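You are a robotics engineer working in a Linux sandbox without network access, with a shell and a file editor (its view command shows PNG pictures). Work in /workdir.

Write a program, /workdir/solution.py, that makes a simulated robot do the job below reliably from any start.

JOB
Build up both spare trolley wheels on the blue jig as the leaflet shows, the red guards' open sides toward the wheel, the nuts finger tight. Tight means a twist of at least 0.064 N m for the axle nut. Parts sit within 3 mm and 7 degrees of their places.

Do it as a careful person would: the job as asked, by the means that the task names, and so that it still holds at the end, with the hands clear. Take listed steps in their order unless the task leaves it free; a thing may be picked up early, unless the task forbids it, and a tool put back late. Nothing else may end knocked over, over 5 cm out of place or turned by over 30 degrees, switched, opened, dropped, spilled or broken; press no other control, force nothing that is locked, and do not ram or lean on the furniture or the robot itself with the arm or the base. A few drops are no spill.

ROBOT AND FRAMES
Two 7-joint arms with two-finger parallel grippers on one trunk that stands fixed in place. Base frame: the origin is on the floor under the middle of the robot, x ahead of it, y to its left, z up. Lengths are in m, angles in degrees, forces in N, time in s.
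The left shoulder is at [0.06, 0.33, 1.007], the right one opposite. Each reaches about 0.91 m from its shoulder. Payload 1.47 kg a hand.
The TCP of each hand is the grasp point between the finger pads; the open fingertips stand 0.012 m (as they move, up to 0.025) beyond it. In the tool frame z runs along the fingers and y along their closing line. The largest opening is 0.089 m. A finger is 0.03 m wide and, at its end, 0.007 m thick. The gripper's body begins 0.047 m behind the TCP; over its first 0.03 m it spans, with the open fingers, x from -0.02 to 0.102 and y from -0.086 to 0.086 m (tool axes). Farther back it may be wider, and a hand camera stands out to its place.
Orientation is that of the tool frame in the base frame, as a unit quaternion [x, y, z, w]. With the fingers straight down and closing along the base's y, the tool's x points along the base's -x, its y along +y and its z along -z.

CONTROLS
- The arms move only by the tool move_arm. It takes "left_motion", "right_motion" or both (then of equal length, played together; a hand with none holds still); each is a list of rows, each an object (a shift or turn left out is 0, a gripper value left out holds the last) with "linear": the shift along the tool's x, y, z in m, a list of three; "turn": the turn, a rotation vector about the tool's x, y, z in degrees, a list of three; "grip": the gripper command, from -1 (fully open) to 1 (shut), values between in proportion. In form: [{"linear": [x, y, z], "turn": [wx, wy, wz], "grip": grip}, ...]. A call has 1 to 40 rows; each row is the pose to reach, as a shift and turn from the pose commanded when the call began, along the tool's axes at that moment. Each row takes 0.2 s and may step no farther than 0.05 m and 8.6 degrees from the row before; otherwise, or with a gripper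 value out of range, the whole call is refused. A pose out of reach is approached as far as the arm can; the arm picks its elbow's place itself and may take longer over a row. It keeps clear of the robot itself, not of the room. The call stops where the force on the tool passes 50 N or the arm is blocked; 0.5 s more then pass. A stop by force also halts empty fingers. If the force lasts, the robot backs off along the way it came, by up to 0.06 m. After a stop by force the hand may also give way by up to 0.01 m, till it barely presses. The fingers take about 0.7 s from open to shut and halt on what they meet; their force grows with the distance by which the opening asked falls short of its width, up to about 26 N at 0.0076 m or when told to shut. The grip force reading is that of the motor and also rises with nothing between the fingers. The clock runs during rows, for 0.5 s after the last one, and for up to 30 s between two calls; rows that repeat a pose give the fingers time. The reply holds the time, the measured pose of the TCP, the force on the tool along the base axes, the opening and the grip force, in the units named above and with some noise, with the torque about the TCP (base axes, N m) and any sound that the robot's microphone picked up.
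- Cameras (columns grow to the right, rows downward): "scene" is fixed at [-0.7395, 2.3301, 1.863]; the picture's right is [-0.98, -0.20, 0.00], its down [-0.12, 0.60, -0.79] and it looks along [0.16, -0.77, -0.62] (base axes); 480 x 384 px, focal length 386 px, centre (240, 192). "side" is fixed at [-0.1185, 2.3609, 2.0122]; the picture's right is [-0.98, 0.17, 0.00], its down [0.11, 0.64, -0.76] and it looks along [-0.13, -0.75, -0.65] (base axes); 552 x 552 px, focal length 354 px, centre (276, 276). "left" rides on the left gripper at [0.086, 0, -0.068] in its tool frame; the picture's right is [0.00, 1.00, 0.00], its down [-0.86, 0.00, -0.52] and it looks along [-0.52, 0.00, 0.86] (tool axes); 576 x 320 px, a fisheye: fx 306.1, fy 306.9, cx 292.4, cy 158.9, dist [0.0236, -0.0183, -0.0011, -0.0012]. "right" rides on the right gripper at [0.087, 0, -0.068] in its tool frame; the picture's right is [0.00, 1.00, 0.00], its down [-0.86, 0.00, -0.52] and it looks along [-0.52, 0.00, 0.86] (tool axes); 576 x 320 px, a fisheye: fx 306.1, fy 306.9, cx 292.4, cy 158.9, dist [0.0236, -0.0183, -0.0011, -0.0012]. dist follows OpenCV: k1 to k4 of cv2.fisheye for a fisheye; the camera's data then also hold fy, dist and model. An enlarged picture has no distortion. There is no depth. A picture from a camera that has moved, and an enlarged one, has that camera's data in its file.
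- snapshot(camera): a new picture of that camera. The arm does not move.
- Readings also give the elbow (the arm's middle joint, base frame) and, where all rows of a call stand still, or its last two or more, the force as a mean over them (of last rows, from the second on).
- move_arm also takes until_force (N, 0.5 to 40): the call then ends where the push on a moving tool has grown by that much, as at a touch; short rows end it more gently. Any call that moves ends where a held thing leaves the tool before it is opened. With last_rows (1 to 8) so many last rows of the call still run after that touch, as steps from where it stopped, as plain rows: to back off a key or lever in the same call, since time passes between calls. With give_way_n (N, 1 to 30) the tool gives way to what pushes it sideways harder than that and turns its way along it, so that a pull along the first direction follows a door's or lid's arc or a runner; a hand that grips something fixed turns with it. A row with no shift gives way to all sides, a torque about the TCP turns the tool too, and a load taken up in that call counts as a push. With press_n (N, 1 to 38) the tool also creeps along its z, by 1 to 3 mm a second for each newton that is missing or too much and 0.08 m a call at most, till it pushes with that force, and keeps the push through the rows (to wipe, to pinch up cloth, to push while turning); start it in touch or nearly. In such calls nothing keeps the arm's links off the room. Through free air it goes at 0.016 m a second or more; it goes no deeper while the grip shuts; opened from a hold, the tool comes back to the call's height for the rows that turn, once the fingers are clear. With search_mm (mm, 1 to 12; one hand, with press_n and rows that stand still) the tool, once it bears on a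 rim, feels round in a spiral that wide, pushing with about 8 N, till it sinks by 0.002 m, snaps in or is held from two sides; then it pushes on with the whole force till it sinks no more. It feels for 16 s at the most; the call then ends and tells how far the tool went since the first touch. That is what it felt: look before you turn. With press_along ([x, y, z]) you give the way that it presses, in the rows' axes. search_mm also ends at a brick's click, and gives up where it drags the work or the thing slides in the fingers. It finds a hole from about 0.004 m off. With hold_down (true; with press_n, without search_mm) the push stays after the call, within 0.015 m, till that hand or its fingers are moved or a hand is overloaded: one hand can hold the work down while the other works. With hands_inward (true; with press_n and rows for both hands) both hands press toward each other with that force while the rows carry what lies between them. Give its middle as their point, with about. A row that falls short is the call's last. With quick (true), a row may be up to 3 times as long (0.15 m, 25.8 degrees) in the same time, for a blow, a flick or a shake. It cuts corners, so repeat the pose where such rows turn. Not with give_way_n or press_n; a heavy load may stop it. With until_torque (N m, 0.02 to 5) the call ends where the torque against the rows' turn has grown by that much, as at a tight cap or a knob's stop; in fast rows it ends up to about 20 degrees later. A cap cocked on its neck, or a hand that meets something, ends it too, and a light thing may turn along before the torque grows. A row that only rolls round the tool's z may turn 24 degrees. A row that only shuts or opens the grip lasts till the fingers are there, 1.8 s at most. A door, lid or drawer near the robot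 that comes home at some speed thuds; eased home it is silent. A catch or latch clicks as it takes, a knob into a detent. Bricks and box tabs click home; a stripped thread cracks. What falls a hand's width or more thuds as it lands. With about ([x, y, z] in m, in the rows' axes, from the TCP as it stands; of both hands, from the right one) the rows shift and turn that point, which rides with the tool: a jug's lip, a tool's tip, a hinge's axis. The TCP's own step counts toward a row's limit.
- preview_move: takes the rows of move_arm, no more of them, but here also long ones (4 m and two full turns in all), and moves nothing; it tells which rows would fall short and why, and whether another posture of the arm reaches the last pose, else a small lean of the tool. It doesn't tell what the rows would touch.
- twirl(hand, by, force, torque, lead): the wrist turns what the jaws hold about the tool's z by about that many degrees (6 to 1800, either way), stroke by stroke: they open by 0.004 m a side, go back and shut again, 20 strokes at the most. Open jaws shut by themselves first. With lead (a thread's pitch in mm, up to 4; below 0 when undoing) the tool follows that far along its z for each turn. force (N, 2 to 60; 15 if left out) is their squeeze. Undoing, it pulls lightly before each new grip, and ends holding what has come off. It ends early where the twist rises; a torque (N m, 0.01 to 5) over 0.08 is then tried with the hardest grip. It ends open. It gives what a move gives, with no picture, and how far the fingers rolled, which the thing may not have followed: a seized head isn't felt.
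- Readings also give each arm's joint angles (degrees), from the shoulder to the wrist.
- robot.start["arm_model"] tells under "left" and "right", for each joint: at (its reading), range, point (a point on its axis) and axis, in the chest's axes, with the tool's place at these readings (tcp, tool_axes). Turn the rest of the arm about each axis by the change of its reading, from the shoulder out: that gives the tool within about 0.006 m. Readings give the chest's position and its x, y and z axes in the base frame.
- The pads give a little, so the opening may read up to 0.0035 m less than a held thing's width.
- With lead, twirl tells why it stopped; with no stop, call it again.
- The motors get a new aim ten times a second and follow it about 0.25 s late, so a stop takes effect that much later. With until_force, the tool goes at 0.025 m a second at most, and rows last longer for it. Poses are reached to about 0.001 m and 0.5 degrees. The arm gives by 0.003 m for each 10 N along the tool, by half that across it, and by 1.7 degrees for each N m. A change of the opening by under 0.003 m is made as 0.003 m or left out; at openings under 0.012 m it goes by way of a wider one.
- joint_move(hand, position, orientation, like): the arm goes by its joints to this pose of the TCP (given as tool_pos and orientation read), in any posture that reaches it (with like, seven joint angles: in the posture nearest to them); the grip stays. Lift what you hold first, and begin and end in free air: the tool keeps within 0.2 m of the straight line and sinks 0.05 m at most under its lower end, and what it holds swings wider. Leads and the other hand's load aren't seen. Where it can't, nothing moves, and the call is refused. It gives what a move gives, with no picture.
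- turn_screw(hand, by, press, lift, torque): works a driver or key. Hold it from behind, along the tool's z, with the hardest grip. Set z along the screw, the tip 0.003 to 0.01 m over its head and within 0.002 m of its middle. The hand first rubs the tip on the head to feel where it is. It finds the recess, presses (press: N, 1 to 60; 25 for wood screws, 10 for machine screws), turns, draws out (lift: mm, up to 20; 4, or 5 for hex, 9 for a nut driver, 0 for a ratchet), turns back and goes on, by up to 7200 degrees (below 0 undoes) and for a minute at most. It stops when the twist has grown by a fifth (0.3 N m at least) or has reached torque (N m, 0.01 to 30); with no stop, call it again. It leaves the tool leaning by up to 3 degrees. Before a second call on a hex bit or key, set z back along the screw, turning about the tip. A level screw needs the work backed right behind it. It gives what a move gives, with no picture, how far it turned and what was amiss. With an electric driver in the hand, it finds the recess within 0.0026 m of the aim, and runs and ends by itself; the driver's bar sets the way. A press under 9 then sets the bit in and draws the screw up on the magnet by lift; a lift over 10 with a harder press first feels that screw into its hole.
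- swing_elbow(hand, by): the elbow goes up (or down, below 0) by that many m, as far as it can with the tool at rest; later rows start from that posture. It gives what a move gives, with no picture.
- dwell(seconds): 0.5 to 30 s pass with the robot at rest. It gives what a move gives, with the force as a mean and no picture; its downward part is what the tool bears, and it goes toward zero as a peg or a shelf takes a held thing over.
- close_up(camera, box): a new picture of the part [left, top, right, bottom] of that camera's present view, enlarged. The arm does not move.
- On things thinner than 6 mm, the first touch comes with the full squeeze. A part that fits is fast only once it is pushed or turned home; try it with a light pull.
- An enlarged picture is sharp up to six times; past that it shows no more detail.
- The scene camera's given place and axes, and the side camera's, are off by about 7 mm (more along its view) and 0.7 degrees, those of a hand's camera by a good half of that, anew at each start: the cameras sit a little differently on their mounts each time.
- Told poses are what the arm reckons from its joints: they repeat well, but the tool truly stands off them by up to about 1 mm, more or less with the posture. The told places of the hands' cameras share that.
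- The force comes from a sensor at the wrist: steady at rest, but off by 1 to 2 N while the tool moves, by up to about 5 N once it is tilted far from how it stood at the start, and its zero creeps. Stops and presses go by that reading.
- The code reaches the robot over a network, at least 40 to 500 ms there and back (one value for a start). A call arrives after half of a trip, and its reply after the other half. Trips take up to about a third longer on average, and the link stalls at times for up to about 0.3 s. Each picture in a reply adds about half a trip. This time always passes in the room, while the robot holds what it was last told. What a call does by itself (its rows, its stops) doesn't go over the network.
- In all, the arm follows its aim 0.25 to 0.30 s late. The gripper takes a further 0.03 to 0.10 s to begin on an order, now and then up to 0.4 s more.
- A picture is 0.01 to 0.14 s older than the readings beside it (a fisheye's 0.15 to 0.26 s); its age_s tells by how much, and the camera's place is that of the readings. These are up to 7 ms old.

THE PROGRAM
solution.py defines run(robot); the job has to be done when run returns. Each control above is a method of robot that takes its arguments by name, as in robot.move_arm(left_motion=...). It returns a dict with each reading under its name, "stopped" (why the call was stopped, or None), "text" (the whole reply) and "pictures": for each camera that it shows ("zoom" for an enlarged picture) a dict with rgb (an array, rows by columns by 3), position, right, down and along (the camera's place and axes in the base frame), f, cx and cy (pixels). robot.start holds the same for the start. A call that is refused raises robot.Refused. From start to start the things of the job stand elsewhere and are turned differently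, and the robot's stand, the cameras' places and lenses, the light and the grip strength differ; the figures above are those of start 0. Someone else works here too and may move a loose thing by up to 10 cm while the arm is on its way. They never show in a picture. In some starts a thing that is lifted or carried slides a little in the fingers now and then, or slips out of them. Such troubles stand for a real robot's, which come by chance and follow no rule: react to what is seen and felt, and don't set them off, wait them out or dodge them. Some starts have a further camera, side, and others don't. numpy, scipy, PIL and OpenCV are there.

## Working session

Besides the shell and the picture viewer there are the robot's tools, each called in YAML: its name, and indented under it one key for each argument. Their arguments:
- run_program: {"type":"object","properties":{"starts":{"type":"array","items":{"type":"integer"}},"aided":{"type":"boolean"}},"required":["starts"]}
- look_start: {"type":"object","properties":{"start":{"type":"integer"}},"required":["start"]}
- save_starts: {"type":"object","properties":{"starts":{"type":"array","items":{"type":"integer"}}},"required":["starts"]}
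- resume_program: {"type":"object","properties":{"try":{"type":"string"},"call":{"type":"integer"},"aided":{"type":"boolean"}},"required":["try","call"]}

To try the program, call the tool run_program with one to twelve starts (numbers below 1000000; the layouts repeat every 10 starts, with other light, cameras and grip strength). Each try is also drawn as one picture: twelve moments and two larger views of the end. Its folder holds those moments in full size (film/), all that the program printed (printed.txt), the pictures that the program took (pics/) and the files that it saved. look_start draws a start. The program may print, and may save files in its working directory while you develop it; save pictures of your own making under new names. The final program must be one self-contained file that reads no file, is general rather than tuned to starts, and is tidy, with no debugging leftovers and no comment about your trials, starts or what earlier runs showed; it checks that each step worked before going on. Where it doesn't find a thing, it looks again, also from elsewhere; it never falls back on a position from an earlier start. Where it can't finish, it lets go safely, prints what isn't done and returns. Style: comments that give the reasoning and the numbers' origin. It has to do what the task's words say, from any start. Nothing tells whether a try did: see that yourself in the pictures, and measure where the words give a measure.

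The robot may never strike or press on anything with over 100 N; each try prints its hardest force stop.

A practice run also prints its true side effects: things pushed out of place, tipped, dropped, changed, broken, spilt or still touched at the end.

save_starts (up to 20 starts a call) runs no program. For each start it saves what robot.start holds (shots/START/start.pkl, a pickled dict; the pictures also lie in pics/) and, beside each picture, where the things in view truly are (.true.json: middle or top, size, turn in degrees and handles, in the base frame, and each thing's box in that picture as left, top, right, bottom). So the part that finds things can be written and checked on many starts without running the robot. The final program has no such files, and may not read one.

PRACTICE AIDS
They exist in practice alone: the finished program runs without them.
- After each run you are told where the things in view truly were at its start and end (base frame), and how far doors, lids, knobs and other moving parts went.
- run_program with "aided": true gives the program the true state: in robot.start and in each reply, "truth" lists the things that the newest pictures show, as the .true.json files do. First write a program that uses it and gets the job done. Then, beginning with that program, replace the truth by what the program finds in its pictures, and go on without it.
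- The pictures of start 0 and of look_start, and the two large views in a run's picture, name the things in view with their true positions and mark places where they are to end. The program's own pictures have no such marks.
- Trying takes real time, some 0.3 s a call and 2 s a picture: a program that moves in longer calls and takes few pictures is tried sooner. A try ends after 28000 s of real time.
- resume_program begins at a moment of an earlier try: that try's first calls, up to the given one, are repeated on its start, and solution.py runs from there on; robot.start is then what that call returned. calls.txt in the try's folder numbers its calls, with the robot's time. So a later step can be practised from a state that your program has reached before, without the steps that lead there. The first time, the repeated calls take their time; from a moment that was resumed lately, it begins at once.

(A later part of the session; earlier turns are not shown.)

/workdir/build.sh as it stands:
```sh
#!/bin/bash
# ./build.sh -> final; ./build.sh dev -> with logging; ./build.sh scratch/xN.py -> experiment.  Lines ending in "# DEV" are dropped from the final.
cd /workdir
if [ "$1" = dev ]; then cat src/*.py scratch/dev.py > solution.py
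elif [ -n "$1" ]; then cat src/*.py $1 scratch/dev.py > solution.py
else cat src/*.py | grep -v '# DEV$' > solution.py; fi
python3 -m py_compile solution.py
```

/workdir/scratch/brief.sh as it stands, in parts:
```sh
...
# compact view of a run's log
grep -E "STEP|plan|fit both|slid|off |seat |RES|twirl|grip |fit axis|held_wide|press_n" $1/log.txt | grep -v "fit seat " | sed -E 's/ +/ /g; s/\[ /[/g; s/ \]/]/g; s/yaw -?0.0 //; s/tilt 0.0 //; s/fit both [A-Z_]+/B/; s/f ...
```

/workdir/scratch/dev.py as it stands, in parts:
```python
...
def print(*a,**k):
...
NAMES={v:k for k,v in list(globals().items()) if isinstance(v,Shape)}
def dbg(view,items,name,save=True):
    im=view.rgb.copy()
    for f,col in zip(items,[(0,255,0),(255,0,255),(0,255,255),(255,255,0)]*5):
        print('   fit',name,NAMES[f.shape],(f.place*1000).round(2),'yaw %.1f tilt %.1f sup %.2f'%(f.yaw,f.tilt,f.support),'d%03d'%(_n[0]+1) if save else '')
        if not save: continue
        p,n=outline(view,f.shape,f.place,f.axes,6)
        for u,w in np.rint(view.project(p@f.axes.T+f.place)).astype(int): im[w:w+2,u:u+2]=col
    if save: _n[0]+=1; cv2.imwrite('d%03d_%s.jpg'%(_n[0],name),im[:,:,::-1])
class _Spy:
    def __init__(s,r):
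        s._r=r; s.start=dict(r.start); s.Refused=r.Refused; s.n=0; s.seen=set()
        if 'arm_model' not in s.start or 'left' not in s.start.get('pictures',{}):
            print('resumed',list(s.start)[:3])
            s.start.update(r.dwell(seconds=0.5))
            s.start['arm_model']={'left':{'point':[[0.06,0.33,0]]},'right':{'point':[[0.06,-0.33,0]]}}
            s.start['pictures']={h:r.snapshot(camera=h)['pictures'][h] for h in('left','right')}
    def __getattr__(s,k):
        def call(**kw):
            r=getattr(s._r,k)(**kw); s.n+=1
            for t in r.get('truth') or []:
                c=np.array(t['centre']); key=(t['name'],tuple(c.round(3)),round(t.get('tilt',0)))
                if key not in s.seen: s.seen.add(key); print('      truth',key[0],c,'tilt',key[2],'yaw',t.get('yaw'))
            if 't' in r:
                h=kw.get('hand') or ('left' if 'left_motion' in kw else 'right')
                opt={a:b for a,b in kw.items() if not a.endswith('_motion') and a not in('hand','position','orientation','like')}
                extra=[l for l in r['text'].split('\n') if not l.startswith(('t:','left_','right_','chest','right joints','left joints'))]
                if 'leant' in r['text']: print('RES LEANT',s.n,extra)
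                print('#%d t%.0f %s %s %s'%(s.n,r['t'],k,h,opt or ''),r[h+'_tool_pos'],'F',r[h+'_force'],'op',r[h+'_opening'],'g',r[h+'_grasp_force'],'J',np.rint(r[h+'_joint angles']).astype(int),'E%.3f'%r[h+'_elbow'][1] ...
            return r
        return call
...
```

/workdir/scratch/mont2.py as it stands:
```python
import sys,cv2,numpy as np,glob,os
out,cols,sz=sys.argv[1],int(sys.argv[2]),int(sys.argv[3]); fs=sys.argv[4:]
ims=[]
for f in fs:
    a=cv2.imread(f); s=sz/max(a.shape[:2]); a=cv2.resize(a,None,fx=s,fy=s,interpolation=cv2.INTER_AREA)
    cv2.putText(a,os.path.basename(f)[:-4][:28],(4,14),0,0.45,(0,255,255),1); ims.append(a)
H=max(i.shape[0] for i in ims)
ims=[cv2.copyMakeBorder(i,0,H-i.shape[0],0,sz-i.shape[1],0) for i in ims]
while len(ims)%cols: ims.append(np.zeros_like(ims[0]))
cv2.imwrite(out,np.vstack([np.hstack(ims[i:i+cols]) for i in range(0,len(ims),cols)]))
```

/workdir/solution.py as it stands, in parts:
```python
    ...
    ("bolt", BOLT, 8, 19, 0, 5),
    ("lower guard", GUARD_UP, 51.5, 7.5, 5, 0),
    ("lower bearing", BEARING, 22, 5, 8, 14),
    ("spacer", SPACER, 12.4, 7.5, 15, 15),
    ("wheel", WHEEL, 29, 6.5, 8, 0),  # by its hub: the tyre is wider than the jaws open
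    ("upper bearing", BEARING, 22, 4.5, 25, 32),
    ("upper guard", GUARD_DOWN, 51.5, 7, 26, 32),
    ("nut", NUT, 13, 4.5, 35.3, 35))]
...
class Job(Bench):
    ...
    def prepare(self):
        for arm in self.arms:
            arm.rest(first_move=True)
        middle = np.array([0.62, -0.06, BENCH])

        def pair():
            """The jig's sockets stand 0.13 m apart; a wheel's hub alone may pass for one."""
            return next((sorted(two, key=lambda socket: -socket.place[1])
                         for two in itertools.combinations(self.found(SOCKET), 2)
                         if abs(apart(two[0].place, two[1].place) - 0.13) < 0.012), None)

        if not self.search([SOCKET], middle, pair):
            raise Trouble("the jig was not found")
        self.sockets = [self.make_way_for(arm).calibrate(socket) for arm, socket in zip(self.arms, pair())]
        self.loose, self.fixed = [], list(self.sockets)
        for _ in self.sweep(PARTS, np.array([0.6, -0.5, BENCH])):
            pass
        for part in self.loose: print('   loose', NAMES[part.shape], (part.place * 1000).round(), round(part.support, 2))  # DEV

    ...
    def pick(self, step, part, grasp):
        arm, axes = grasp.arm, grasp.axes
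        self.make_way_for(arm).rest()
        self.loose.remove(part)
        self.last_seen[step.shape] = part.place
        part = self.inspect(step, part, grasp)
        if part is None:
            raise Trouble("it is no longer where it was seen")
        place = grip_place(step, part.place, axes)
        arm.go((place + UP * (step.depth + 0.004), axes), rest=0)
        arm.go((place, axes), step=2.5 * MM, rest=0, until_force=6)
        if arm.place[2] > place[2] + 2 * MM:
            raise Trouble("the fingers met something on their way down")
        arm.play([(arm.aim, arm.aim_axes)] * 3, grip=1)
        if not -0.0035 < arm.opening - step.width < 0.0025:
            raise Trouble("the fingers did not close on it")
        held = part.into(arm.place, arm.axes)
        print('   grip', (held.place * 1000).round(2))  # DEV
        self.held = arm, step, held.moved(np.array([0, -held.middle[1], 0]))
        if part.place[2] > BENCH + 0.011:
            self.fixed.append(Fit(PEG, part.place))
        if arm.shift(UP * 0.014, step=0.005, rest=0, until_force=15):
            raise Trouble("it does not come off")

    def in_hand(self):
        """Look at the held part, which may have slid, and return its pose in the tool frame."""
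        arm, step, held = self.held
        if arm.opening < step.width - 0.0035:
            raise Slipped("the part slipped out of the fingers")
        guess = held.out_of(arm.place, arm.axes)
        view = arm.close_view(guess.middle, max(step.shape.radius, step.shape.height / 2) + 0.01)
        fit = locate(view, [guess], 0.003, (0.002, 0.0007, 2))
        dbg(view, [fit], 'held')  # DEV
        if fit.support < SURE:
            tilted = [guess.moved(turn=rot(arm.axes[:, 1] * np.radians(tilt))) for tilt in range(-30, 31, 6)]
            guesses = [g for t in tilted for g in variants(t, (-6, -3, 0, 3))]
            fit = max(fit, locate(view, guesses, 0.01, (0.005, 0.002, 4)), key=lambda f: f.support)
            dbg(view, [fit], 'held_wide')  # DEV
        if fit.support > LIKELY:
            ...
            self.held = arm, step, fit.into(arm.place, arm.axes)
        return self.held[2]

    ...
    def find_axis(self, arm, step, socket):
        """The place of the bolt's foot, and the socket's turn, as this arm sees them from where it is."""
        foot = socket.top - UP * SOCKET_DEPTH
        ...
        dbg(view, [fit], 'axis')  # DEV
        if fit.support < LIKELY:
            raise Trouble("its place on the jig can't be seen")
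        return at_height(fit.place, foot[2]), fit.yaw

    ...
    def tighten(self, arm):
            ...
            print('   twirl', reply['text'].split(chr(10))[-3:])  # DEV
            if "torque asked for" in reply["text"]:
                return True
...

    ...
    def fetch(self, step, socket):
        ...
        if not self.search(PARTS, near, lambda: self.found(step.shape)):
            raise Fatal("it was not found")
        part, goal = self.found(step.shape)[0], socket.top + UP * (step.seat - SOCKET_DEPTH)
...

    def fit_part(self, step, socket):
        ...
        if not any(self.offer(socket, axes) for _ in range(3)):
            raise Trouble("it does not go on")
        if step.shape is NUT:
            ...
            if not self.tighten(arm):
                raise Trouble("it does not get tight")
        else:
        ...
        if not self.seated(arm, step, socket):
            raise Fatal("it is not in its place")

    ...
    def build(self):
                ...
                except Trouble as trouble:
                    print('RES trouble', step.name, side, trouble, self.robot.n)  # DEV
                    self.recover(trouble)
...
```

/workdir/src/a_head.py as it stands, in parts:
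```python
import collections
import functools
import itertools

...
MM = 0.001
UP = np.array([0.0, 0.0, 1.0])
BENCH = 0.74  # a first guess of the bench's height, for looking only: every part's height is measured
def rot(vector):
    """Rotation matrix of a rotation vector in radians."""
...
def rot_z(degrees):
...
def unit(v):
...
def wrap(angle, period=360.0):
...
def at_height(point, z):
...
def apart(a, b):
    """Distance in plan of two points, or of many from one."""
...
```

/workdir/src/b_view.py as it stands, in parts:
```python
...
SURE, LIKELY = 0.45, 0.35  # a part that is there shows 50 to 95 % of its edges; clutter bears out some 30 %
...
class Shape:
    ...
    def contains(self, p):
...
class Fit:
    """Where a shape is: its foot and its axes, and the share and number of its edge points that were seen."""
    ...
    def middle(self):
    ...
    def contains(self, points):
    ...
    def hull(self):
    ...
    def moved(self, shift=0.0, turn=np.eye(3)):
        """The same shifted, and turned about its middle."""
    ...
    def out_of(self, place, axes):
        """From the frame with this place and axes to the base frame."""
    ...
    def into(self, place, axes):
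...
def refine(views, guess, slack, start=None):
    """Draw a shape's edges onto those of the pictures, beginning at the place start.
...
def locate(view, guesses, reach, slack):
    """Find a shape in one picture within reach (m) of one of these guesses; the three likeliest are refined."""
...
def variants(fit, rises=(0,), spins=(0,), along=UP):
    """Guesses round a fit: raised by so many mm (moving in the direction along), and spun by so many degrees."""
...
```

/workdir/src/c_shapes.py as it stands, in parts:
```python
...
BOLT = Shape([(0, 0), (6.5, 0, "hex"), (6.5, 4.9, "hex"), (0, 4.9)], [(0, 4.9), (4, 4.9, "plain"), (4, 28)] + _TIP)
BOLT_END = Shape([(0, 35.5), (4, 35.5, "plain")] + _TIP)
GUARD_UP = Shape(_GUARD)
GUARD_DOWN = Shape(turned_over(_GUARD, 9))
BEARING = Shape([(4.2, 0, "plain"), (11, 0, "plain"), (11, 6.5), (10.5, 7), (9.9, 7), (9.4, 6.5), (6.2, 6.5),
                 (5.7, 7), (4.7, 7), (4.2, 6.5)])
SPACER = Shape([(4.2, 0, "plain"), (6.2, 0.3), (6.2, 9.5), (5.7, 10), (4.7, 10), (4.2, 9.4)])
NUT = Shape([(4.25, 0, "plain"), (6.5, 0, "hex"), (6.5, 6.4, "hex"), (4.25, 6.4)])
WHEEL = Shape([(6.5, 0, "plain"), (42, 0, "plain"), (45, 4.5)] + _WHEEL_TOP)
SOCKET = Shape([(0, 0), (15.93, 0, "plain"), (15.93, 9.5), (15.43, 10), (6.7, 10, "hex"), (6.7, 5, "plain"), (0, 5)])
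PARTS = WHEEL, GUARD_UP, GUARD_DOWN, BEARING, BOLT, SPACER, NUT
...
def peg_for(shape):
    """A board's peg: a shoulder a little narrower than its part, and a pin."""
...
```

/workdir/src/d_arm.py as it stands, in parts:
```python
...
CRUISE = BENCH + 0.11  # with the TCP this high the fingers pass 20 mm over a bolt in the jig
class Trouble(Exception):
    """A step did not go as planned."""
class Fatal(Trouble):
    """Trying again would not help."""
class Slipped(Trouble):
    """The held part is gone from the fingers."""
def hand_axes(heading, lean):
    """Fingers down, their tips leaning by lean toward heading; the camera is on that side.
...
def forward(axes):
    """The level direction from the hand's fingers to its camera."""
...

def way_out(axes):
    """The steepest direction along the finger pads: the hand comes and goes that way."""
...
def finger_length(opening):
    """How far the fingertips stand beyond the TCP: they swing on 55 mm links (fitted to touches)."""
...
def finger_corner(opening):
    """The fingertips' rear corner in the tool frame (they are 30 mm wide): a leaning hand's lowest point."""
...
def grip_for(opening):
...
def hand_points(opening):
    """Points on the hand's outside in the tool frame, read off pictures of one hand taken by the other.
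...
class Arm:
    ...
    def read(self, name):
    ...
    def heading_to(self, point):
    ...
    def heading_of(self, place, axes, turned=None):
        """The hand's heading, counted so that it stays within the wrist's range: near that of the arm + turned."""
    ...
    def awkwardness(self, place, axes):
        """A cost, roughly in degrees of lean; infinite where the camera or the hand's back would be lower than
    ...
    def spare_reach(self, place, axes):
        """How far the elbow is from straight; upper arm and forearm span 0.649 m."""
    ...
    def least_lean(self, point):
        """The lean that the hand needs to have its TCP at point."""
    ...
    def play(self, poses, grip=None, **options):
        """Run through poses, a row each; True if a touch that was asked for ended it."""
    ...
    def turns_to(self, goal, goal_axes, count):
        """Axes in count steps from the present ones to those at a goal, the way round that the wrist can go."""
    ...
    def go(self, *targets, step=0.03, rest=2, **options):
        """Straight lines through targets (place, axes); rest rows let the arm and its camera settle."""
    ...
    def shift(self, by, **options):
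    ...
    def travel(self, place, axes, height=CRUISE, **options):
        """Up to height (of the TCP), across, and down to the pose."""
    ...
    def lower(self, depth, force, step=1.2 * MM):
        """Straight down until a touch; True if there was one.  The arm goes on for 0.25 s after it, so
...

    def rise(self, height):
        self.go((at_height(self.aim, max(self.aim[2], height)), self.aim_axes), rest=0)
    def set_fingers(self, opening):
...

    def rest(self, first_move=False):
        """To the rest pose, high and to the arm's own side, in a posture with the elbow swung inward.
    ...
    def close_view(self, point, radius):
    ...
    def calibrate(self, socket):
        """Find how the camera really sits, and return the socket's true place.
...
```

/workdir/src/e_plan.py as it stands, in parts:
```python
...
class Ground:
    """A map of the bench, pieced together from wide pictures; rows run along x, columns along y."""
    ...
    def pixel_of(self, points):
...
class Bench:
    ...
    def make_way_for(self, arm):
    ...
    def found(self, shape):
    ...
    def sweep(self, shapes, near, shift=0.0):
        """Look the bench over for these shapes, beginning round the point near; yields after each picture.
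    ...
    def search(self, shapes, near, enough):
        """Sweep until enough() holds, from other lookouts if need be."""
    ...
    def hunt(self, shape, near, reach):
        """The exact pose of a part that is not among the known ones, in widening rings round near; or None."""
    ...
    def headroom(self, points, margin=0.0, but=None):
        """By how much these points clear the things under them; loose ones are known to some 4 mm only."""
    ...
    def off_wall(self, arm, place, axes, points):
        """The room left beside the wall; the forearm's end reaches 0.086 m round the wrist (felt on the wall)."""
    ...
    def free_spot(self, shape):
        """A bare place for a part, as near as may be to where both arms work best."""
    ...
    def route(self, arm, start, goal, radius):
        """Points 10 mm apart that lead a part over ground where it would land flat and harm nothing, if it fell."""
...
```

```bash
cd /workdir; cat > src/f_grasp.py <<'E'

# ---------------------------------------------------------------- taking and carrying

# The leaflet's steps.  Lengths: the width that is gripped; how far below the part's top the fingertips go; its seat
# over the bolt's foot; and how far over that it may be let go, where the fingers can't follow it down.
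Step = collections.namedtuple("Step", "name shape width depth seat fall")
STEPS = [Step(name, shape, *np.array(lengths) * MM) for name, shape, *lengths in (
    ("bolt", BOLT, 8, 19, 0, 0.5),
    ("lower guard", GUARD_UP, 51.5, 7.5, 5, 20),
    ("lower bearing", BEARING, 22, 5, 8, 24),
    ("spacer", SPACER, 12.4, 7.5, 15, 22),
    ("wheel", WHEEL, 29, 6.5, 8, 8),  # by its hub: the tyre is wider than the jaws open
    ("upper bearing", BEARING, 22, 4.5, 25, 10),
    ("upper guard", GUARD_DOWN, 51.5, 7, 26, 7.5),
    ("nut", NUT, 13, 4.5, 35.3, 5))]
SOCKET_DEPTH = 0.0042
PLAY = 0.009  # the fingers pass a part with half of this to spare on each side
DIP = 1.5 * MM  # a leaning finger's corner goes this much lower than the point that it grips with
LYING = 55  # degrees of tilt from which a part counts as lying on its side
LOW = 0.033  # a part is carried this high over the bench: just over the others on their pegs

# The hand's pose on the part, and where that takes the part's foot with which axes of the hand.
Grasp = collections.namedtuple("Grasp", "arm place axes goal goal_axes onto_jig")


def bolt_foot(socket):
    return socket.top - UP * SOCKET_DEPTH


def grip_places(step, part, axes):
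    """Places of the TCP at which a hand with these axes has the part between its pads, the firmest first."""
    def on_axis(share):
        return part.top - part.axes[:, 2] * share * step.depth

    if part.tilt > LYING:  # the fingers' lower corners have to get under its widest line
        corner = finger_corner(step.width) * [np.sign(axes[2, 0]) or 1, 1, 1]
        return [on_axis(share) - way_out(axes) * under * MM - axes @ corner
                for under in (5, 4, 3, 2.2) for share in (0.75, 1.2, 0.4)]
    slope = axes[:, 0] @ part.axes[:, 2]
    edge = finger_corner(step.width) * [np.sign(slope) * max(0, 1 - DIP / 0.015 / max(abs(slope), 1e-3)), 1, 1]
    return [on_axis(share) - axes @ edge for share in (1, 0.8)]


class Handler(Bench):
    """Takes parts and carries them."""

    def __init__(self, robot):
        super().__init__(robot)
        self.held = None  # the part in the hand: arm, step, and its pose in the tool frame
        self.stray = None  # the place of a part that fell, or is not as it was seen
        self.missed = []  # the hand's axes in the grasps that failed in this step

    # -- planning

    def clearance(self, step, place, axes, but=None):
        """How much lower the hand could be, shut on the part or opened."""
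        points = np.vstack([hand_points(step.width + play) for play in (MM, PLAY)]) @ axes.T + place
        return min(self.headroom(points, but=but), (points[:, 2] - self.ground.under(points)).min())

    def can_take(self, arm, step, part, place, axes):
        points, rim = hand_points(step.width + PLAY) @ axes.T + place, part.hull[:24]
        sunk = max(0, (self.ground.under(rim) - rim[:, 2]).min())  # then the map or the first look is wrong
        way_in = points + way_out(axes) * np.arange(0, 0.04, 0.004)[:, None, None]
        return ((points[:, 2] - self.ground.under(points)).min() > -sunk and self.off_wall(arm, place, axes, points) > 0
                and all(self.headroom(stage, but=part) > 0 for stage in way_in[::4]) and not part.contains(way_in).any())

    def goals(self, step, part, socket):
        """Where to take a part, with the hand's leans to it that suit and the height that it may be let go from.

        If no one grasp gets it onto the jig, it is stood in a handier place, or first laid there lengthwise."""
        shape, spot = step.shape, self.free_spot(step.shape)
        # A nut is turned about the tool's axis, and under a steep lean a bolt tips in the fingers as it goes in.
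        leans = range(1, 5) if shape is NUT else range(0, 46 if shape is BOLT else 63, 2)
        yield Fit(shape, bolt_foot(socket) + UP * step.seat, socket.axes), leans, step.fall, True
        yield Fit(shape, spot), range(-30, 63, 2), 0.003 if shape is BOLT else 0.013, False
        if part.tilt > LYING:
            lying = part.moved(spot - at_height(part.middle, part.hull[:, 2].min()))
            yield lying, [*range(-120, -59, 4), *range(60, 121, 4)], 0.003, False

    def ways(self, step, part, leans, like):
        """Arms and axes to take a part with, the least awkward first; failed closing directions come late."""
        ways, spins = [], range(0, 360, 5)
        if step.shape is NUT:  # by its flats; lying on one of them, by its corners
            spins = range(0, 360, 30) if part.tilt > LYING else range(30, 360, 60)
        for spin, lean in itertools.product(spins, leans):
            axes = part.axes @ hand_axes(spin, lean)
            cost = sum(40 * (abs(axes[:, 1] @ tried[:, 1]) > 0.9) + 40 * alike(axes, tried) for tried in self.missed)
            ways += [(cost + arm.awkwardness(part.middle, axes), arm, axes) for arm in self.arms
                     if like is None or arm is like.arm and alike(axes, like.axes)]
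        return [(arm, axes) for cost, arm, axes in sorted(ways, key=lambda way: way[0]) if cost < np.inf]

    def plan(self, step, part, socket, like=None):
        """The first grasp that the arm can reach at both ends, with the hand clear of everything else."""
        for goal, leans, fall, onto_jig in self.goals(step, part, socket):
            on_thread = onto_jig and step.shape is NUT
            for (arm, axes), turn in itertools.product(self.ways(step, part, leans, like), (0, 30, -30)):
                for place in grip_places(step, part, axes):
                    held = part.into(place, axes)
                    end_axes = goal.axes @ held.axes.T
                    swing = arm.heading_to(goal.place) + turn - arm.heading_of(goal.place, end_axes)
                    # A bolt's head fits its socket six ways; one degree of lean gives the reach to the farther nut.
                    end_axes = rot_z(swing - wrap(swing, 60) * (onto_jig and step.shape is BOLT)) @ end_axes
                    end_axes = hand_axes(arm.heading_of(goal.place, end_axes), 1) if on_thread else end_axes
                    end = goal.middle - end_axes @ held.middle
                    if (min(arm.spare_reach(place, axes), arm.spare_reach(end, end_axes) + 0.008 * on_thread) > 0.01
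                            and self.can_take(arm, step, part, place, axes)
                            and self.clearance(step, end, end_axes, part) > -fall):
                        print('   plan', arm.side, 'turn %.0f lean %.0f awk %.0f; end lean %.0f' % (arm.heading_of(place, axes) - arm.heading_to(place), np.degrees(np.arcsin(axes[2, 0])), arm.awkwardness(place, axes), np.degrees(np.arcsin(end_axes[2, 0]))), 'jig' if onto_jig else 'relay', (held.place * 1000).round(1))  # DEV
                        return Grasp(arm, place, axes, end + end_axes @ held.place, end_axes, onto_jig)
        raise Trouble("there is no way to take it")

    # -- taking

    def cruise(self):
        """A height of the TCP at which the fingers pass over everything."""
        return max(CRUISE, *(thing.hull[:, 2].max() + 0.048 for thing in self.loose + self.fixed))

    def inspect(self, step, part, grasp):
        """Bring the open hand over a part that the sweep found, and measure it from two places on the way."""
        arm, axes, size = grasp.arm, grasp.axes, step.shape.size / 2
        over = grasp.place + UP * (step.depth + 0.012)
        aside = over + UP * 0.028 - 0.035 * forward(axes)
        aside += UP * max(0, 0.008 - self.clearance(step, aside, axes))
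        arm.travel(aside, axes, self.cruise(), grip=grip_for(step.width + PLAY))
        first = arm.close_view(part.middle, size + 0.016)
        seen = locate(first, variants(part, range(-9, 16, 3), (-10, 0, 10), part.middle - first.place), 0.014,
                      (0.02, 0.004, 0))
        dbg(first, [seen], 'first')  # DEV
        if seen.support > LIKELY:
            over += seen.place - part.place
            arm.go((at_height(over, arm.aim[2]), axes), (over, axes))
            second = arm.close_view(seen.middle, size + 0.008)
            seen = locate(second, variants(seen, range(-4, 5, 2), along=seen.middle - first.place), 0.003,
                          (0.005, 0.004, 0))
            dbg(second, [seen], 'second')  # DEV
            if seen.support > LIKELY:
                return refine([first, second], seen, (0.003, 0.003, 0))
        self.mistaken.append(part)
        raise Trouble("it is not as it was seen")

    def take(self, step, part, socket, measured):
        """Close the fingers on a part.  Until that has worked, it counts as astray."""
        self.loose = [other for other in self.loose if other is not part]
        self.stray = part.middle
        grasp = self.plan(step, part, socket)
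        arm = self.make_way_for(grasp.arm)
        arm.rest()
        if not measured:
            part = self.inspect(step, part, grasp)
            dbg(None, [part], 'both', False)  # DEV
            grasp = self.plan(step, part, socket, grasp)
        self.missed.append(grasp.axes)
        lowest = (hand_points(step.width + PLAY) @ grasp.axes[2]).min() + grasp.place[2]
        over = grasp.place + way_out(grasp.axes) * (part.hull[:, 2].max() + 0.003 - lowest) / way_out(grasp.axes)[2]
        height = max(self.cruise(), over[2]) if measured else arm.aim[2]
        arm.travel(over, grasp.axes, height, grip=grip_for(step.width + PLAY), rest=0)
        arm.go((grasp.place, grasp.axes), step=2.5 * MM, rest=0, until_force=6)
        if np.linalg.norm(arm.place - grasp.place) > 2 * MM:
            raise Trouble("the fingers met something on their way down")
        arm.shut()
        if not -0.0035 < arm.opening - step.width < 0.0025:
            arm.set_fingers(step.width + PLAY)
            raise Trouble("the fingers did not close on it")
        held = part.into(arm.place, arm.axes)
        self.held, self.stray = (arm, step, held.moved(np.array([0, -held.middle[1], 0]))), None
        self.missed.pop()
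        if not measured and part.place[2] > self.ground.level + BOARD + 0.001:
            self.fixed.append(Fit(peg_for(step.shape), at_height(part.place, self.ground.level + BOARD)))
        return grasp

    # -- carrying

    def in_hand(self):
        """Look at the held part, which may have slid, and return its pose in the tool frame."""
        arm, step, held = self.held
        if arm.opening < step.width - 0.0035:
            raise Slipped("it slipped out of the fingers")
        guess = held.out_of(arm.place, arm.axes)
        view = arm.close_view(guess.middle, step.shape.size / 2 + 0.01)
        fit = locate(view, [guess], 0.003, (0.002, 0.0007, 2))
        dbg(view, [fit], 'held')  # DEV
        if fit.support < SURE:
            tilted = [guess.moved(turn=rot(arm.axes[:, 1] * np.radians(tilt))) for tilt in range(-30, 31, 6)]
            guesses = [raised for guess in tilted for raised in variants(guess, range(-12, 7, 3))]
            fit = max(fit, locate(view, guesses, 0.01, (0.005, 0.002, 4)), key=lambda fit: fit.support)
            dbg(view, [fit], 'held_wide')  # DEV
        if fit.support > LIKELY:
            print('   slid', ((fit.middle - guess.middle) @ arm.axes * 1000).round(2), Rotation.from_matrix(arm.axes.T @ fit.axes @ guess.axes.T @ arm.axes).as_rotvec(degrees=True).round(1))  # DEV
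            self.held = arm, step, fit.into(arm.place, arm.axes)
        return self.held[2]

    def carry(self, foot, axes, **options):
        """Take the held part's foot to this place at 0.1 m/s, low and by a safe route, 8 mm over all on the way."""
        arm, step, held = self.held
        goal, load = foot - axes @ held.place, np.vstack([hand_points(step.width), held.hull, held.carry(held.shape.filling)])
        way = self.route(arm, arm.aim + arm.aim_axes @ held.middle, goal + axes @ held.middle, step.shape.radius)
        swing = Rotation.from_matrix(axes @ arm.aim_axes.T).magnitude()
        count = int(max(len(way) / 1.5, np.degrees(swing) / 7)) + 1
        way = np.stack([np.interp(np.linspace(0, len(way) - 1, count + 1), range(len(way)), x) for x in way.T], 1)
        places, turns = [], arm.turns_to(goal, axes, count)
        for spot, turned in zip(way, turns):
            points = load @ turned.T
            place = at_height(spot - turned @ held.middle, self.ground.level + LOW - points[:, 2].min())
            place[1] -= min(0, self.off_wall(arm, place, turned, points + place))
            places.append(place + UP * max(0, 0.008 - self.headroom(points + place, 0.01)))
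        places = np.array(places)
        places[:, 2] = ndimage.maximum_filter1d(places[:, 2], 3)
        try:
            arm.go(*zip(places, turns), (at_height(goal, max(goal[2], places[-1, 2])), axes), (goal, axes),
                   step=0.022, **options)
        except Slipped:  # the arm stops some 30 mm farther on
            self.stray = way[max(0, apart(places, arm.place).argmin() - 2)]
            raise

    def lift(self):
        arm = self.held[0]
        if arm.shift(way_out(arm.aim_axes) * 0.014, step=0.005, rest=0, until_force=15):
            raise Trouble("it does not come off")

    def let_go(self):
        arm, step, held = self.held
        self.held = None
        arm.set_fingers(step.width + PLAY)
        return held.out_of(arm.place, arm.axes)

    def put_down(self, foot, axes):
        """Lower the part onto the bench until it or a finger touches; it is the first choice from then on."""
        arm = self.held[0]
        self.carry(foot + UP * 0.022, axes, rest=0)
        arm.lower(0.034, 4)
        part = self.let_go()
        self.loose.append(part.moved(UP * (self.ground.level - part.hull[:, 2].min())))
        self.loose[-1].support = 1.0
        arm.rise(self.cruise())
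E
cat > src/g_job.py <<'E'

# ---------------------------------------------------------------- the job

TWIST = 0.1  # N m: half as much again as the 0.064 that the job asks for
THREAD = 1.25  # mm, the pitch of M8
SHORT = 0.068  # so far short of the bolt, the camera looks almost straight down on it, past even a wheel


class Job(Handler):
    def __init__(self, robot):
        super().__init__(robot)
        self.robot = robot
        self.sockets = {}
        self.to_do = [(step, side) for step in STEPS for side in ("left", "right")]
        self.last_seen = {}  # where to begin the search for a shape

    def prepare(self):
        """Find the jig, calibrate both cameras on it, and look the bench over."""
        def pair():
            """The jig's sockets stand 0.13 m apart; a wheel's hub alone may pass for one."""
            return next((sorted(two, key=lambda socket: -socket.place[1])
                         for two in itertools.combinations(self.found(SOCKET), 2)
                         if abs(apart(two[0].place, two[1].place) - 0.13) < 0.012), None)

        for arm in self.arms:
            arm.rest(first_move=True)
        if not self.search([SOCKET], np.array([0.62, -0.06, BENCH]), pair):
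            raise Fatal("the jig was not found")
        self.sockets = {arm.side: self.make_way_for(arm).calibrate(socket) for arm, socket in zip(self.arms, pair())}
        self.loose, self.fixed = [], list(self.sockets.values())
        self.ground = Ground(self.fixed)
        for _ in self.sweep(PARTS, np.array([0.6, -0.5, BENCH])):
            pass
        for part in self.loose: print('   loose', NAMES[part.shape], (part.place * 1000).round(), round(part.support, 2))  # DEV
        dbg_ground(self)  # DEV

    def find(self, step, socket):
        """A part for this step, and whether its pose is exact.  One that went astray comes first: it may be in the way."""
        shape, wanted = step.shape, {step.shape for step, _ in self.to_do}
        near = self.last_seen.get(shape, socket.place) if self.stray is None else self.stray
        part = None if self.stray is None else self.hunt(shape, near, TILE)
        self.stray = None
        if not part and self.search([shape for shape in PARTS if shape in wanted], near, lambda: self.found(shape)):
            return self.found(shape)[0], False
        part = part or self.hunt(shape, near, 1.0)
        if not part:
            raise Fatal("it was not found")
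        return part, True

    # -- fitting

    def find_axis(self, arm, step, socket):
        """The place of the bolt's foot, and the socket's turn, as this arm sees them from where it is."""
        guess = socket if step.shape is BOLT else Fit(BOLT_END, bolt_foot(socket))
        view = arm.close_view(guess.top, guess.shape.radius + 0.006)
        fit = locate(view, [guess], 0.004, (0.004, 0.0003, 0))
        dbg(view, [fit], 'axis')  # DEV
        if fit.support < LIKELY:
            raise Trouble("its place on the jig can't be seen")
        return at_height(fit.place, bolt_foot(socket)[2]), fit.yaw

    def square_up(self, axes):
        """The axes nearest to these in which the held part stands upright."""
        part = self.held[2].out_of(0.0, axes)
        return axes if part.tilt < 2 else rot(unit(np.cross(part.axes[:, 2], UP)) * np.radians(part.tilt)) @ axes

    def bring_over(self, socket, axes):
        """Bring the held part 4 mm over its place, by the look of both; returns the place of the bolt's foot."""
        arm, step, _ = self.held
        mouth = SOCKET_DEPTH if step.shape is BOLT else BOLT.height
        self.carry(bolt_foot(socket) + UP * (mouth + 0.009) - SHORT * forward(axes), axes)
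        foot, yaw = self.find_axis(arm, step, socket)
        held = self.in_hand()
        if step.shape is not NUT:
            axes = self.square_up(axes)
        elif held.out_of(0.0, axes).tilt > 7:
            raise Trouble("it is askew in the fingers")
        if step.shape is BOLT:
            axes = rot_z(wrap(yaw - held.out_of(0.0, axes).yaw, 60)) @ axes
        place = foot + UP * mouth - axes @ held.place
        arm.go((at_height(arm.aim, place[2] + 0.009), axes), (place + UP * 0.009, axes), (place + UP * 0.004, axes),
               step=0.02, rest=1)
        print('   off', ((arm.place + arm.axes @ held.place - foot) * 1000).round(2))  # DEV
        if apart(arm.place, place) > 2 * MM:
            raise Trouble("the arm fell short")
        return foot

    def slide_on(self, socket, axes):
        """Lower the held part onto its place as far as the fingers can go along; True if it went."""
        arm, step, _ = self.held
        foot = self.bring_over(socket, axes)

        def proud():
            return (arm.place + arm.axes @ self.held[2].place - foot)[2] - step.seat

        def to_go():
            return min(proud(), self.clearance(step, arm.place, arm.axes))

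        def is_on():
            return to_go() < 1.5 * MM or proud() < step.fall

        for push in (lambda: arm.lower(to_go(), 6), lambda: arm.lower(to_go(), 12), lambda: is_on() or arm.feel_in()):
            # A part that is stopped short may have slid in the fingers instead; a bolt's thin shank readily does.
            if to_go() > 1.2 * MM and push() and (step.shape is BOLT or not is_on()):
                self.in_hand()
            print('   off', ((arm.place + arm.axes @ self.held[2].place - foot) * 1000).round(2), 'to go', round(to_go() * 1000, 1))  # DEV
        return is_on()

    def twirl(self, arm, by, lead):
        """True if the twist rose to 0.08 N m; for more, twirl grips so hard that it tips the stack."""
        reply = arm.take(self.robot.twirl(hand=arm.side, by=by, force=15, torque=0.08, lead=lead))
        return "torque asked for" in reply["text"]

    def grip_nut(self, arm, place, axes):
        """Shut the fingers on the nut; returns the twist that the wrist read while they were open."""
        arm.go((place, axes), grip=grip_for(NUT.size + PLAY))
        zero = arm.read("torque")[2]
        arm.shut()
        if arm.opening < NUT.size - 0.0035:
            raise Trouble("it fell off the bolt")
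        return zero

    def tighten(self, arm):
        """Start the held nut on the thread and run it down, some 1600 degrees, until it bears TWIST.

        Between twirls the hand goes back to the bolt's axis and feels for the guard, to grip the nut's full height."""
        if not arm.lower(0.008, 3, 0.7 * MM):
            raise Trouble("it does not meet the bolt")
        axis, axes = arm.place, arm.axes
        self.held, self.stray = None, axis
        self.twirl(arm, 300, THREAD)
        for _ in range(6):
            arm.go((at_height(axis, arm.aim[2] + MM), axes), grip=grip_for(NUT.size + PLAY))
            if not arm.lower(0.014, 3):
                raise Trouble("the guard under it can't be felt")
            low = at_height(axis, arm.place[2] + 1.3 * MM)
            arm.shift(UP * 0.004, rest=1)
            self.grip_nut(arm, low, axes)
            if self.twirl(arm, 720, 0.1):
                zero = self.grip_nut(arm, low, arm.aim_axes)
                for _ in range(10):  # on a tight nut, each such step adds some 0.02 N m
                    arm.go((arm.aim, arm.aim_axes @ rot_z(1.5)))
                    print('   twist', arm.read("torque")[2] - zero)  # DEV
                    if arm.read("torque")[2] - zero >= TWIST:
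                        return
                arm.set_fingers(NUT.size + PLAY)
        raise Trouble("it does not get tight")

    # -- checking

    def proud_by(self, arm, step, socket):
        """How far the part is seen to stand over its seat, from two places; None if it can't be made out."""
        foot, axes = bolt_foot(socket), hand_axes(arm.heading_to(socket.place), arm.least_lean(socket.top))
        guess, views, fits = Fit(step.shape, foot + UP * step.seat, socket.axes), [], []
        if step.shape is BOLT:  # its head is sunk out of sight
            guess = Fit(BOLT_END, foot)
        arm.rise(CRUISE)
        for back in (0.0, 0.057):
            arm.travel(at_height(foot, CRUISE) - back * forward(axes), axes, grip=-1)
            views.append(arm.close_view(guess.top, guess.shape.radius + 0.012))
            fits.append(locate(views[-1], variants(guess, (0, 2, 4, 7, 10), range(0, 60, 10)), 0.0015, (0.001, 0.002, 1)))
            dbg(views[-1], fits[-1:], 'seat')  # DEV
        fit = refine(views, fits[0], (0.001, 0.002, 2))
        print('   seat', step.name, ((fit.place - guess.place) * 1000).round(2), round(max(f.support for f in fits), 2))  # DEV
        return (fit.place - guess.place)[2] if max(fit.support for fit in fits) > LIKELY else None

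    def press(self, step, socket):
        """Push a part home with a finger on either side of the bolt; returns how far it is felt to stand over its seat."""
        arm, opening = self.make_way_for(self.right), 0.011
        axes = hand_axes(arm.heading_to(socket.place), 1)
        over = UP * (BOLT.height + 0.006) - axes[:, 2] * finger_length(opening)
        arm.travel(bolt_foot(socket) + over - SHORT * forward(axes), axes, grip=grip_for(opening))
        foot, _ = self.find_axis(arm, step, socket)
        arm.go((foot + over, axes))
        top = step.seat + (0.003 if step.shape is GUARD_UP else step.shape.height)  # that guard's boss
        arm.lower(BOLT.height + 0.009 - top, 12)
        proud = (arm.place + arm.axes @ finger_corner(opening) - foot)[2] - top
        print('RES press', step.name, round(proud * 1000, 1), arm.read('force'))  # DEV
        arm.rise(CRUISE)
        return proud

    def seated(self, arm, step, socket):
        """Whether the part is in its place, by sight or else by touch.  A bearing often needs that push."""
        proud = self.proud_by(arm, step, socket)
        if step.shape is NUT:  # tight and yet high means a crossed thread
            return proud is None or proud < 3 * MM
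        if proud is not None and abs(proud) < 1.2 * MM:
            return True
        return step.shape is not BOLT and abs(self.press(step, socket)) < 1.5 * MM

    # -- the steps

    def attempt(self, step, socket):
        """One go at a step; True if it is done, False if the part has only got to a better place."""
        part, measured = self.find(step, socket)
        self.last_seen[step.shape] = part.middle
        on_axis = apart(part.middle, socket.place) < 3 * MM and part.tilt < 20
        if on_axis and step.shape is not NUT and self.seated(self.make_way_for(self.right), step, socket):
            return True
        grasp = self.take(step, part, socket, measured)
        arm = grasp.arm
        # A nut on the bolt may have caught the thread, and would lift the whole stack.
        if not (on_axis and step.shape is NUT):
            self.lift()
            if not grasp.onto_jig:
                self.put_down(grasp.goal, grasp.goal_axes)
                return False
            if step.shape is NUT:
                self.bring_over(socket, grasp.goal_axes)
            elif not any(self.slide_on(socket, grasp.goal_axes) for _ in range(3)):
                raise Trouble("it does not go on")
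        if step.shape is NUT:
            self.tighten(arm)
            arm.set_fingers(step.width + PLAY)
        else:
            self.let_go()
        self.stray = socket.place
        if not self.seated(arm, step, socket):
            raise Trouble("it is not in its place")
        self.stray = None
        return True

    def recover(self, trouble):
        """Empty the hand and raise it over whatever may have fallen, so that the step can begin anew."""
        if self.held and not isinstance(trouble, Slipped):
            arm, step, _ = self.held
            spot, axes = self.free_spot(step.shape), self.square_up(arm.aim_axes)
            with contextlib.suppress(Trouble):
                self.put_down(spot, rot_z(arm.heading_to(spot) - arm.heading_of(spot, axes)) @ axes)
        if self.held:
            part = self.let_go()
            self.stray = part.middle if self.stray is None else self.stray
        for arm in self.arms:
            if not arm.at_rest:
                arm.rise(self.ground.level + 0.16)

    def build(self):
        while self.to_do:
            step, side = self.to_do[0]
            self.missed, troubles = [], []
            for _ in range(10):
                print('STEP', step.name, side)  # DEV
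                try:
                    if self.attempt(step, self.sockets[side]):
                        break
                except Fatal:
                    raise
                except Trouble as trouble:
                    print('RES trouble', step.name, side, trouble, self.robot.n)  # DEV
                    troubles.append(str(trouble))
                    self.recover(trouble)
            else:
                raise Fatal("; ".join(dict.fromkeys(troubles)))
            self.fixed.append(Fit(step.shape, bolt_foot(self.sockets[side]) + UP * step.seat, self.sockets[side].axes))
            self.to_do.pop(0)
            if all(later.shape is not step.shape for later, _ in self.to_do):  # further finds of it were false
                self.loose = [part for part in self.loose if part.shape is not step.shape]


def run(robot):
    job = Job(robot)
    try:
        job.prepare()
        job.build()
        print("Done: both wheels are built up and their nuts are tight.")
    except (Trouble, robot.Refused) as trouble:
        print(f"Not done: {', '.join(f'{side} {step.name}' for step, side in job.to_do)}.  At the first: {trouble}.")
        with contextlib.suppress(Trouble, robot.Refused):
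            job.recover(trouble)
    for arm in job.arms:
        with contextlib.suppress(Trouble, robot.Refused):
            arm.rest()
E
python3 - <<'E'
p='/workdir/src/d_arm.py'; s=open(p).read()
s=s.replace('''def way_out(axes):''','''def alike(axes, other):
    """Whether two orientations are within 15 degrees of each other."""
    return np.trace(axes.T @ other) > 1 + 2 * np.cos(np.radians(15))


def way_out(axes):''')
s=s.replace('''    def rise(self, height):''','''    def feel_in(self):
        """Feel round for the hole with a light push straight down."""
        print('RES search')  # DEV
        self.play([(self.aim, self.aim_axes)] * 2, press_n=8, search_mm=3, press_along=(-UP @ self.aim_axes).tolist())
        return True

    def rise(self, height):''')
s=s.replace('''    def rest(self, first_move=False):''','''    def shut(self):
        self.play([(self.aim, self.aim_axes)] * 3, grip=1)

    def rest(self, first_move=False):''')
open(p,'w').write(s)
p='/workdir/src/a_head.py'; s=open(p).read()
s=s.replace("import collections\n","import collections\nimport contextlib\n")
open(p,'w').write(s)
p='/workdir/scratch/dev.py'; s=open(p).read()
s=s.replace("    im=view.rgb.copy()\n","    im=view.rgb.copy() if save else None\n")
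s=s.replace("class _Spy:",'''def dbg_ground(job):
    g=job.ground; im=np.zeros(g.blue.shape+(3,),np.uint8); im[g.top]=(90,90,90); im[g.blue]=(160,90,40); im[g.height==BOARD]=(60,160,200); im[g.jig]=(255,160,0)
    for t in job.loose+job.fixed:
        r,c=g.pixel_of(t.middle); cv2.circle(im,(int(c),int(r)),int(t.shape.radius/PIXEL)+1,(0,0,255) if t in job.loose else (0,255,0),1)
    c=int(g.pixel_of(np.array([0.5,g.wall,0]))[1]); im[:,c]=255
    cv2.imwrite('ground.png',im[::-1,::-1]); print('wall',g.wall,'level',g.level)
class _Spy:''')
open(p,'w').write(s)
E
cat > scratch/x12.py <<'E'

def run(robot):
    job = Job(robot)
    job.prepare()
    import collections as _c
    print('RES', dict(_c.Counter(NAMES[p.shape] for p in job.loose)), 'minsup %.2f' % min(p.support for p in job.loose), 'wall %.3f' % job.ground.wall)
    _pk.dump(dict(loose=[(NAMES[p.shape], p.place, p.axes, p.support) for p in job.loose], sockets=[(p.place, p.axes) for p in job.fixed], blue=job.ground.blue, top=job.ground.top, height=job.ground.height, wall=job.ground.wall, err=[a.mount_error for a in job.arms]), open('state.pkl', 'wb'))
E
./build.sh scratch/x12.py
```

```text
(no output)
```

run_program:
  starts: [57,56]
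  aided: true

```text
start 57: the program ran to its end; ended at 153 s after 98 calls; force stops 0; side effects: none; picture: runs/021_start57/film.png
truly, at the start (base frame, m): 
truly, at the end (base frame, m): 
RES {'BEARING': 4, 'NUT': 2, 'SPACER': 2, 'WHEEL': 2, 'BOLT': 1, 'GUARD_DOWN': 2, 'GUARD_UP': 2} minsup 0.54 wall -0.556

start 56: the program ran to its end; ended at 162 s after 102 calls; force stops 0; side effects: none; picture: runs/021_start56/film.png
truly, at the start (base frame, m): axle bolt middle [0.531, -0.38, 0.761], turned 62.0 degrees; thread guard middle [0.596, 0.281, 0.762], turned 14.0 degrees; thread guard middle [0.679, 0.302, 0.756], turned 14.0 degrees; ball bearing middle [0.584, -0.215, 0.761], turned 5.0 degrees; ball bearing middle [0.589, -0.27, 0.761], turned 5.0 degrees; brass spacer middle [0.642, -0.209, 0.763], turned 5.0 degrees; spare wheel middle [0.821, 0.035, 0.752], turned 59.0 degrees; axle bolt middle [0.867, -0.301, 0.761], turned 145.0 degrees; thread guard middle [0.617, 0.198, 0.762], turned 14.0 degrees; thread guard middle [0.7, 0.219, 0.756], turned 14.0 degrees; ball bearing middle [0.594, -0.326, 0.761], turned 5.0 degrees; ball bearing middle [0.599, -0.382, 0.761], turned 5.0 degrees; brass spacer middle [0.647, -0.265, 0.763], turned 5.0 degrees; spare wheel middle [0.889, 0.195, 0.752], turned 18.0 degrees; axle nut middle [0.652, -0.321, 0.761], turned 5.0 degrees; axle nut middle [0.657, -0.377, 0.761], turned 5.0 degrees
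truly, at the end (base frame, m): axle bolt middle [0.531, -0.38, 0.761], turned 62.0 degrees; thread guard middle [0.596, 0.281, 0.762], turned 14.0 degrees; thread guard middle [0.679, 0.302, 0.756], turned 14.0 degrees; ball bearing middle [0.584, -0.215, 0.761], turned 5.0 degrees; ball bearing middle [0.589, -0.27, 0.761], turned 5.0 degrees; brass spacer middle [0.642, -0.209, 0.763], turned 5.0 degrees; spare wheel middle [0.821, 0.035, 0.752], turned 59.0 degrees; axle bolt middle [0.867, -0.301, 0.761], turned 145.0 degrees; thread guard middle [0.617, 0.198, 0.762], turned 14.0 degrees; thread guard middle [0.7, 0.219, 0.756], turned 14.0 degrees; ball bearing middle [0.594, -0.326, 0.761], turned 5.0 degrees; ball bearing middle [0.599, -0.382, 0.761], turned 5.0 degrees; brass spacer middle [0.647, -0.265, 0.763], turned 5.0 degrees; spare wheel middle [0.889, 0.195, 0.752], turned 18.0 degrees; axle nut middle [0.652, -0.321, 0.761], turned 5.0 degrees; axle nut middle [0.657, -0.377, 0.761], turned 5.0 degrees
RES {'BEARING': 4, 'BOLT': 3, 'NUT': 1, 'SPACER': 2, 'WHEEL': 2, 'GUARD_UP': 2, 'GUARD_DOWN': 2} minsup 0.57 wall -0.504
```

```bash
cd /workdir; grep -E "loose|wall" runs/021_start57/log.txt; grep -E "fit find (BOLT|NUT)|loose (BOLT|NUT)" runs/021_start56/log.txt; ls runs/021_start57/pics | tr '\n' ' '; python3 scratch/mont2.py scratch/a.png 2 680 runs/021_start57/ground.png runs/021_start56/ground.png $(ls runs/021_start57/pics/*right.png | sed -n '3,6p')
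```

```text
   loose BEARING [ 658. -419.  759.] 0.63
   loose NUT [ 716. -423.  758.] 0.7
   loose BEARING [ 661. -364.  757.] 0.57
   loose NUT [ 718. -367.  758.] 0.8
   loose BEARING [ 664. -307.  756.] 0.54
   loose SPACER [ 723. -311.  753.] 0.62
   loose BEARING [ 666. -251.  757.] 0.58
   loose SPACER [ 726. -254.  753.] 0.66
   loose WHEEL [566.  13. 740.] 0.72
   loose BOLT [776. -66. 744.] 0.95
   loose GUARD_DOWN [708. 132. 753.] 0.74
   loose GUARD_UP [631. 171. 759.] 0.83
   loose GUARD_UP [670. 247. 759.] 0.87
   loose GUARD_DOWN [747. 209. 753.] 0.88
   loose WHEEL [903. 215. 742.] 0.7
wall -0.556 level 0.740082480567866
RES {'BEARING': 4, 'NUT': 2, 'SPACER': 2, 'WHEEL': 2, 'BOLT': 1, 'GUARD_DOWN': 2, 'GUARD_UP': 2} minsup 0.54 wall -0.556
   fit find BOLT [ 533.3  -379.21  743.61] yaw 1.8 tilt 0.0 sup 0.71 
   fit find BOLT [ 533.28 -379.22  743.54] yaw 1.8 tilt 0.0 sup 0.72 
   fit find NUT [ 658.37 -376.22  756.55] yaw 5.7 tilt 0.0 sup 0.73 
   fit find BOLT [ 652.31 -320.48  748.53] yaw 12.3 tilt 0.0 sup 0.57 
   fit find BOLT [ 867.09 -300.47  743.56] yaw 25.4 tilt 0.0 sup 0.74 
   loose BOLT [ 533. -379.  744.] 0.72
   loose NUT [ 658. -376.  757.] 0.73
   loose BOLT [ 652. -320.  749.] 0.57
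   loose BOLT [ 867. -300.  744.] 0.74
000_left.json 000_left.png 000_right.json 000_right.png 000_scene.json 000_scene.png 000_side.json 000_side.png 005_right.json 005_right.png 006_zoom.json 006_zoom.png 007_zoom.json 007_zoom.png 008_zoom.json 008_zoom.png 009_zoom.json 009_zoom.png 015_zoom.json 015_zoom.png 017_zoom.json 017_zoom.png 019_zoom.json 019_zoom.png 022_zoom.json 022_zoom.png 024_zoom.json 024_zoom.png 027_zoom.json 027_zoom.png 029_zoom.json 029_zoom.png 042_zoom.json 042_zoom.png 045_zoom.json 045_zoom.png 047_zoom.json 047_zoom.png 049_zoom.json 049_zoom.png 052_zoom.json 052_zoom.png 054_zoom.json 054_zoom.png 057_zoom.json 057_zoom.png 068_right.json 068_right.png 069_zoom.json 069_zoom.png 070_zoom.json 070_zoom.png 071_zoom.json 071_zoom.png 072_zoom.json 072_zoom.png 073_zoom.json 073_zoom.png 075_zoom.json 075_zoom.png 077_right.json 077_right.png 079_zoom.json 079_zoom.png 080_zoom.json 080_zoom.png 081_zoom.json 081_zoom.png 082_zoom.json 082_zoom.png 083_zoom.json 083_zoom.png 084_zoom.json 084_zoom.png 087_right.json 087_right.png 088_zoom.json 088_zoom.png 089_zoom.json 089_zoom.png 091_zoom.json 091_zoom.png 092_zoom.json 092_zoom.png 093_zoom.json 093_zoom.png 094_zoom.json 094_zoom.png 097_right.json 097_right.png 098_zoom.json 098_zoom.png 099_zoom.json 099_zoom.png 100_zoom.json 100_zoom.png 101_zoom.json 101_zoom.png 103_zoom.json 103_zoom.png 104_zoom.json 104_zoom.png 109_left.json 109_left.png 110_zoom.json 110_zoom.png 111_zoom.json 111_zoom.png 112_zoom.json 112_zoom.png 113_zoom.json 113_zoom.png 116_left.json 116_left.png 117_zoom.json 117_zoom.png 118_zoom.json 118_zoom.png 119_zoom.json 119_zoom.png 121_zoom.json 121_zoom.png 
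```

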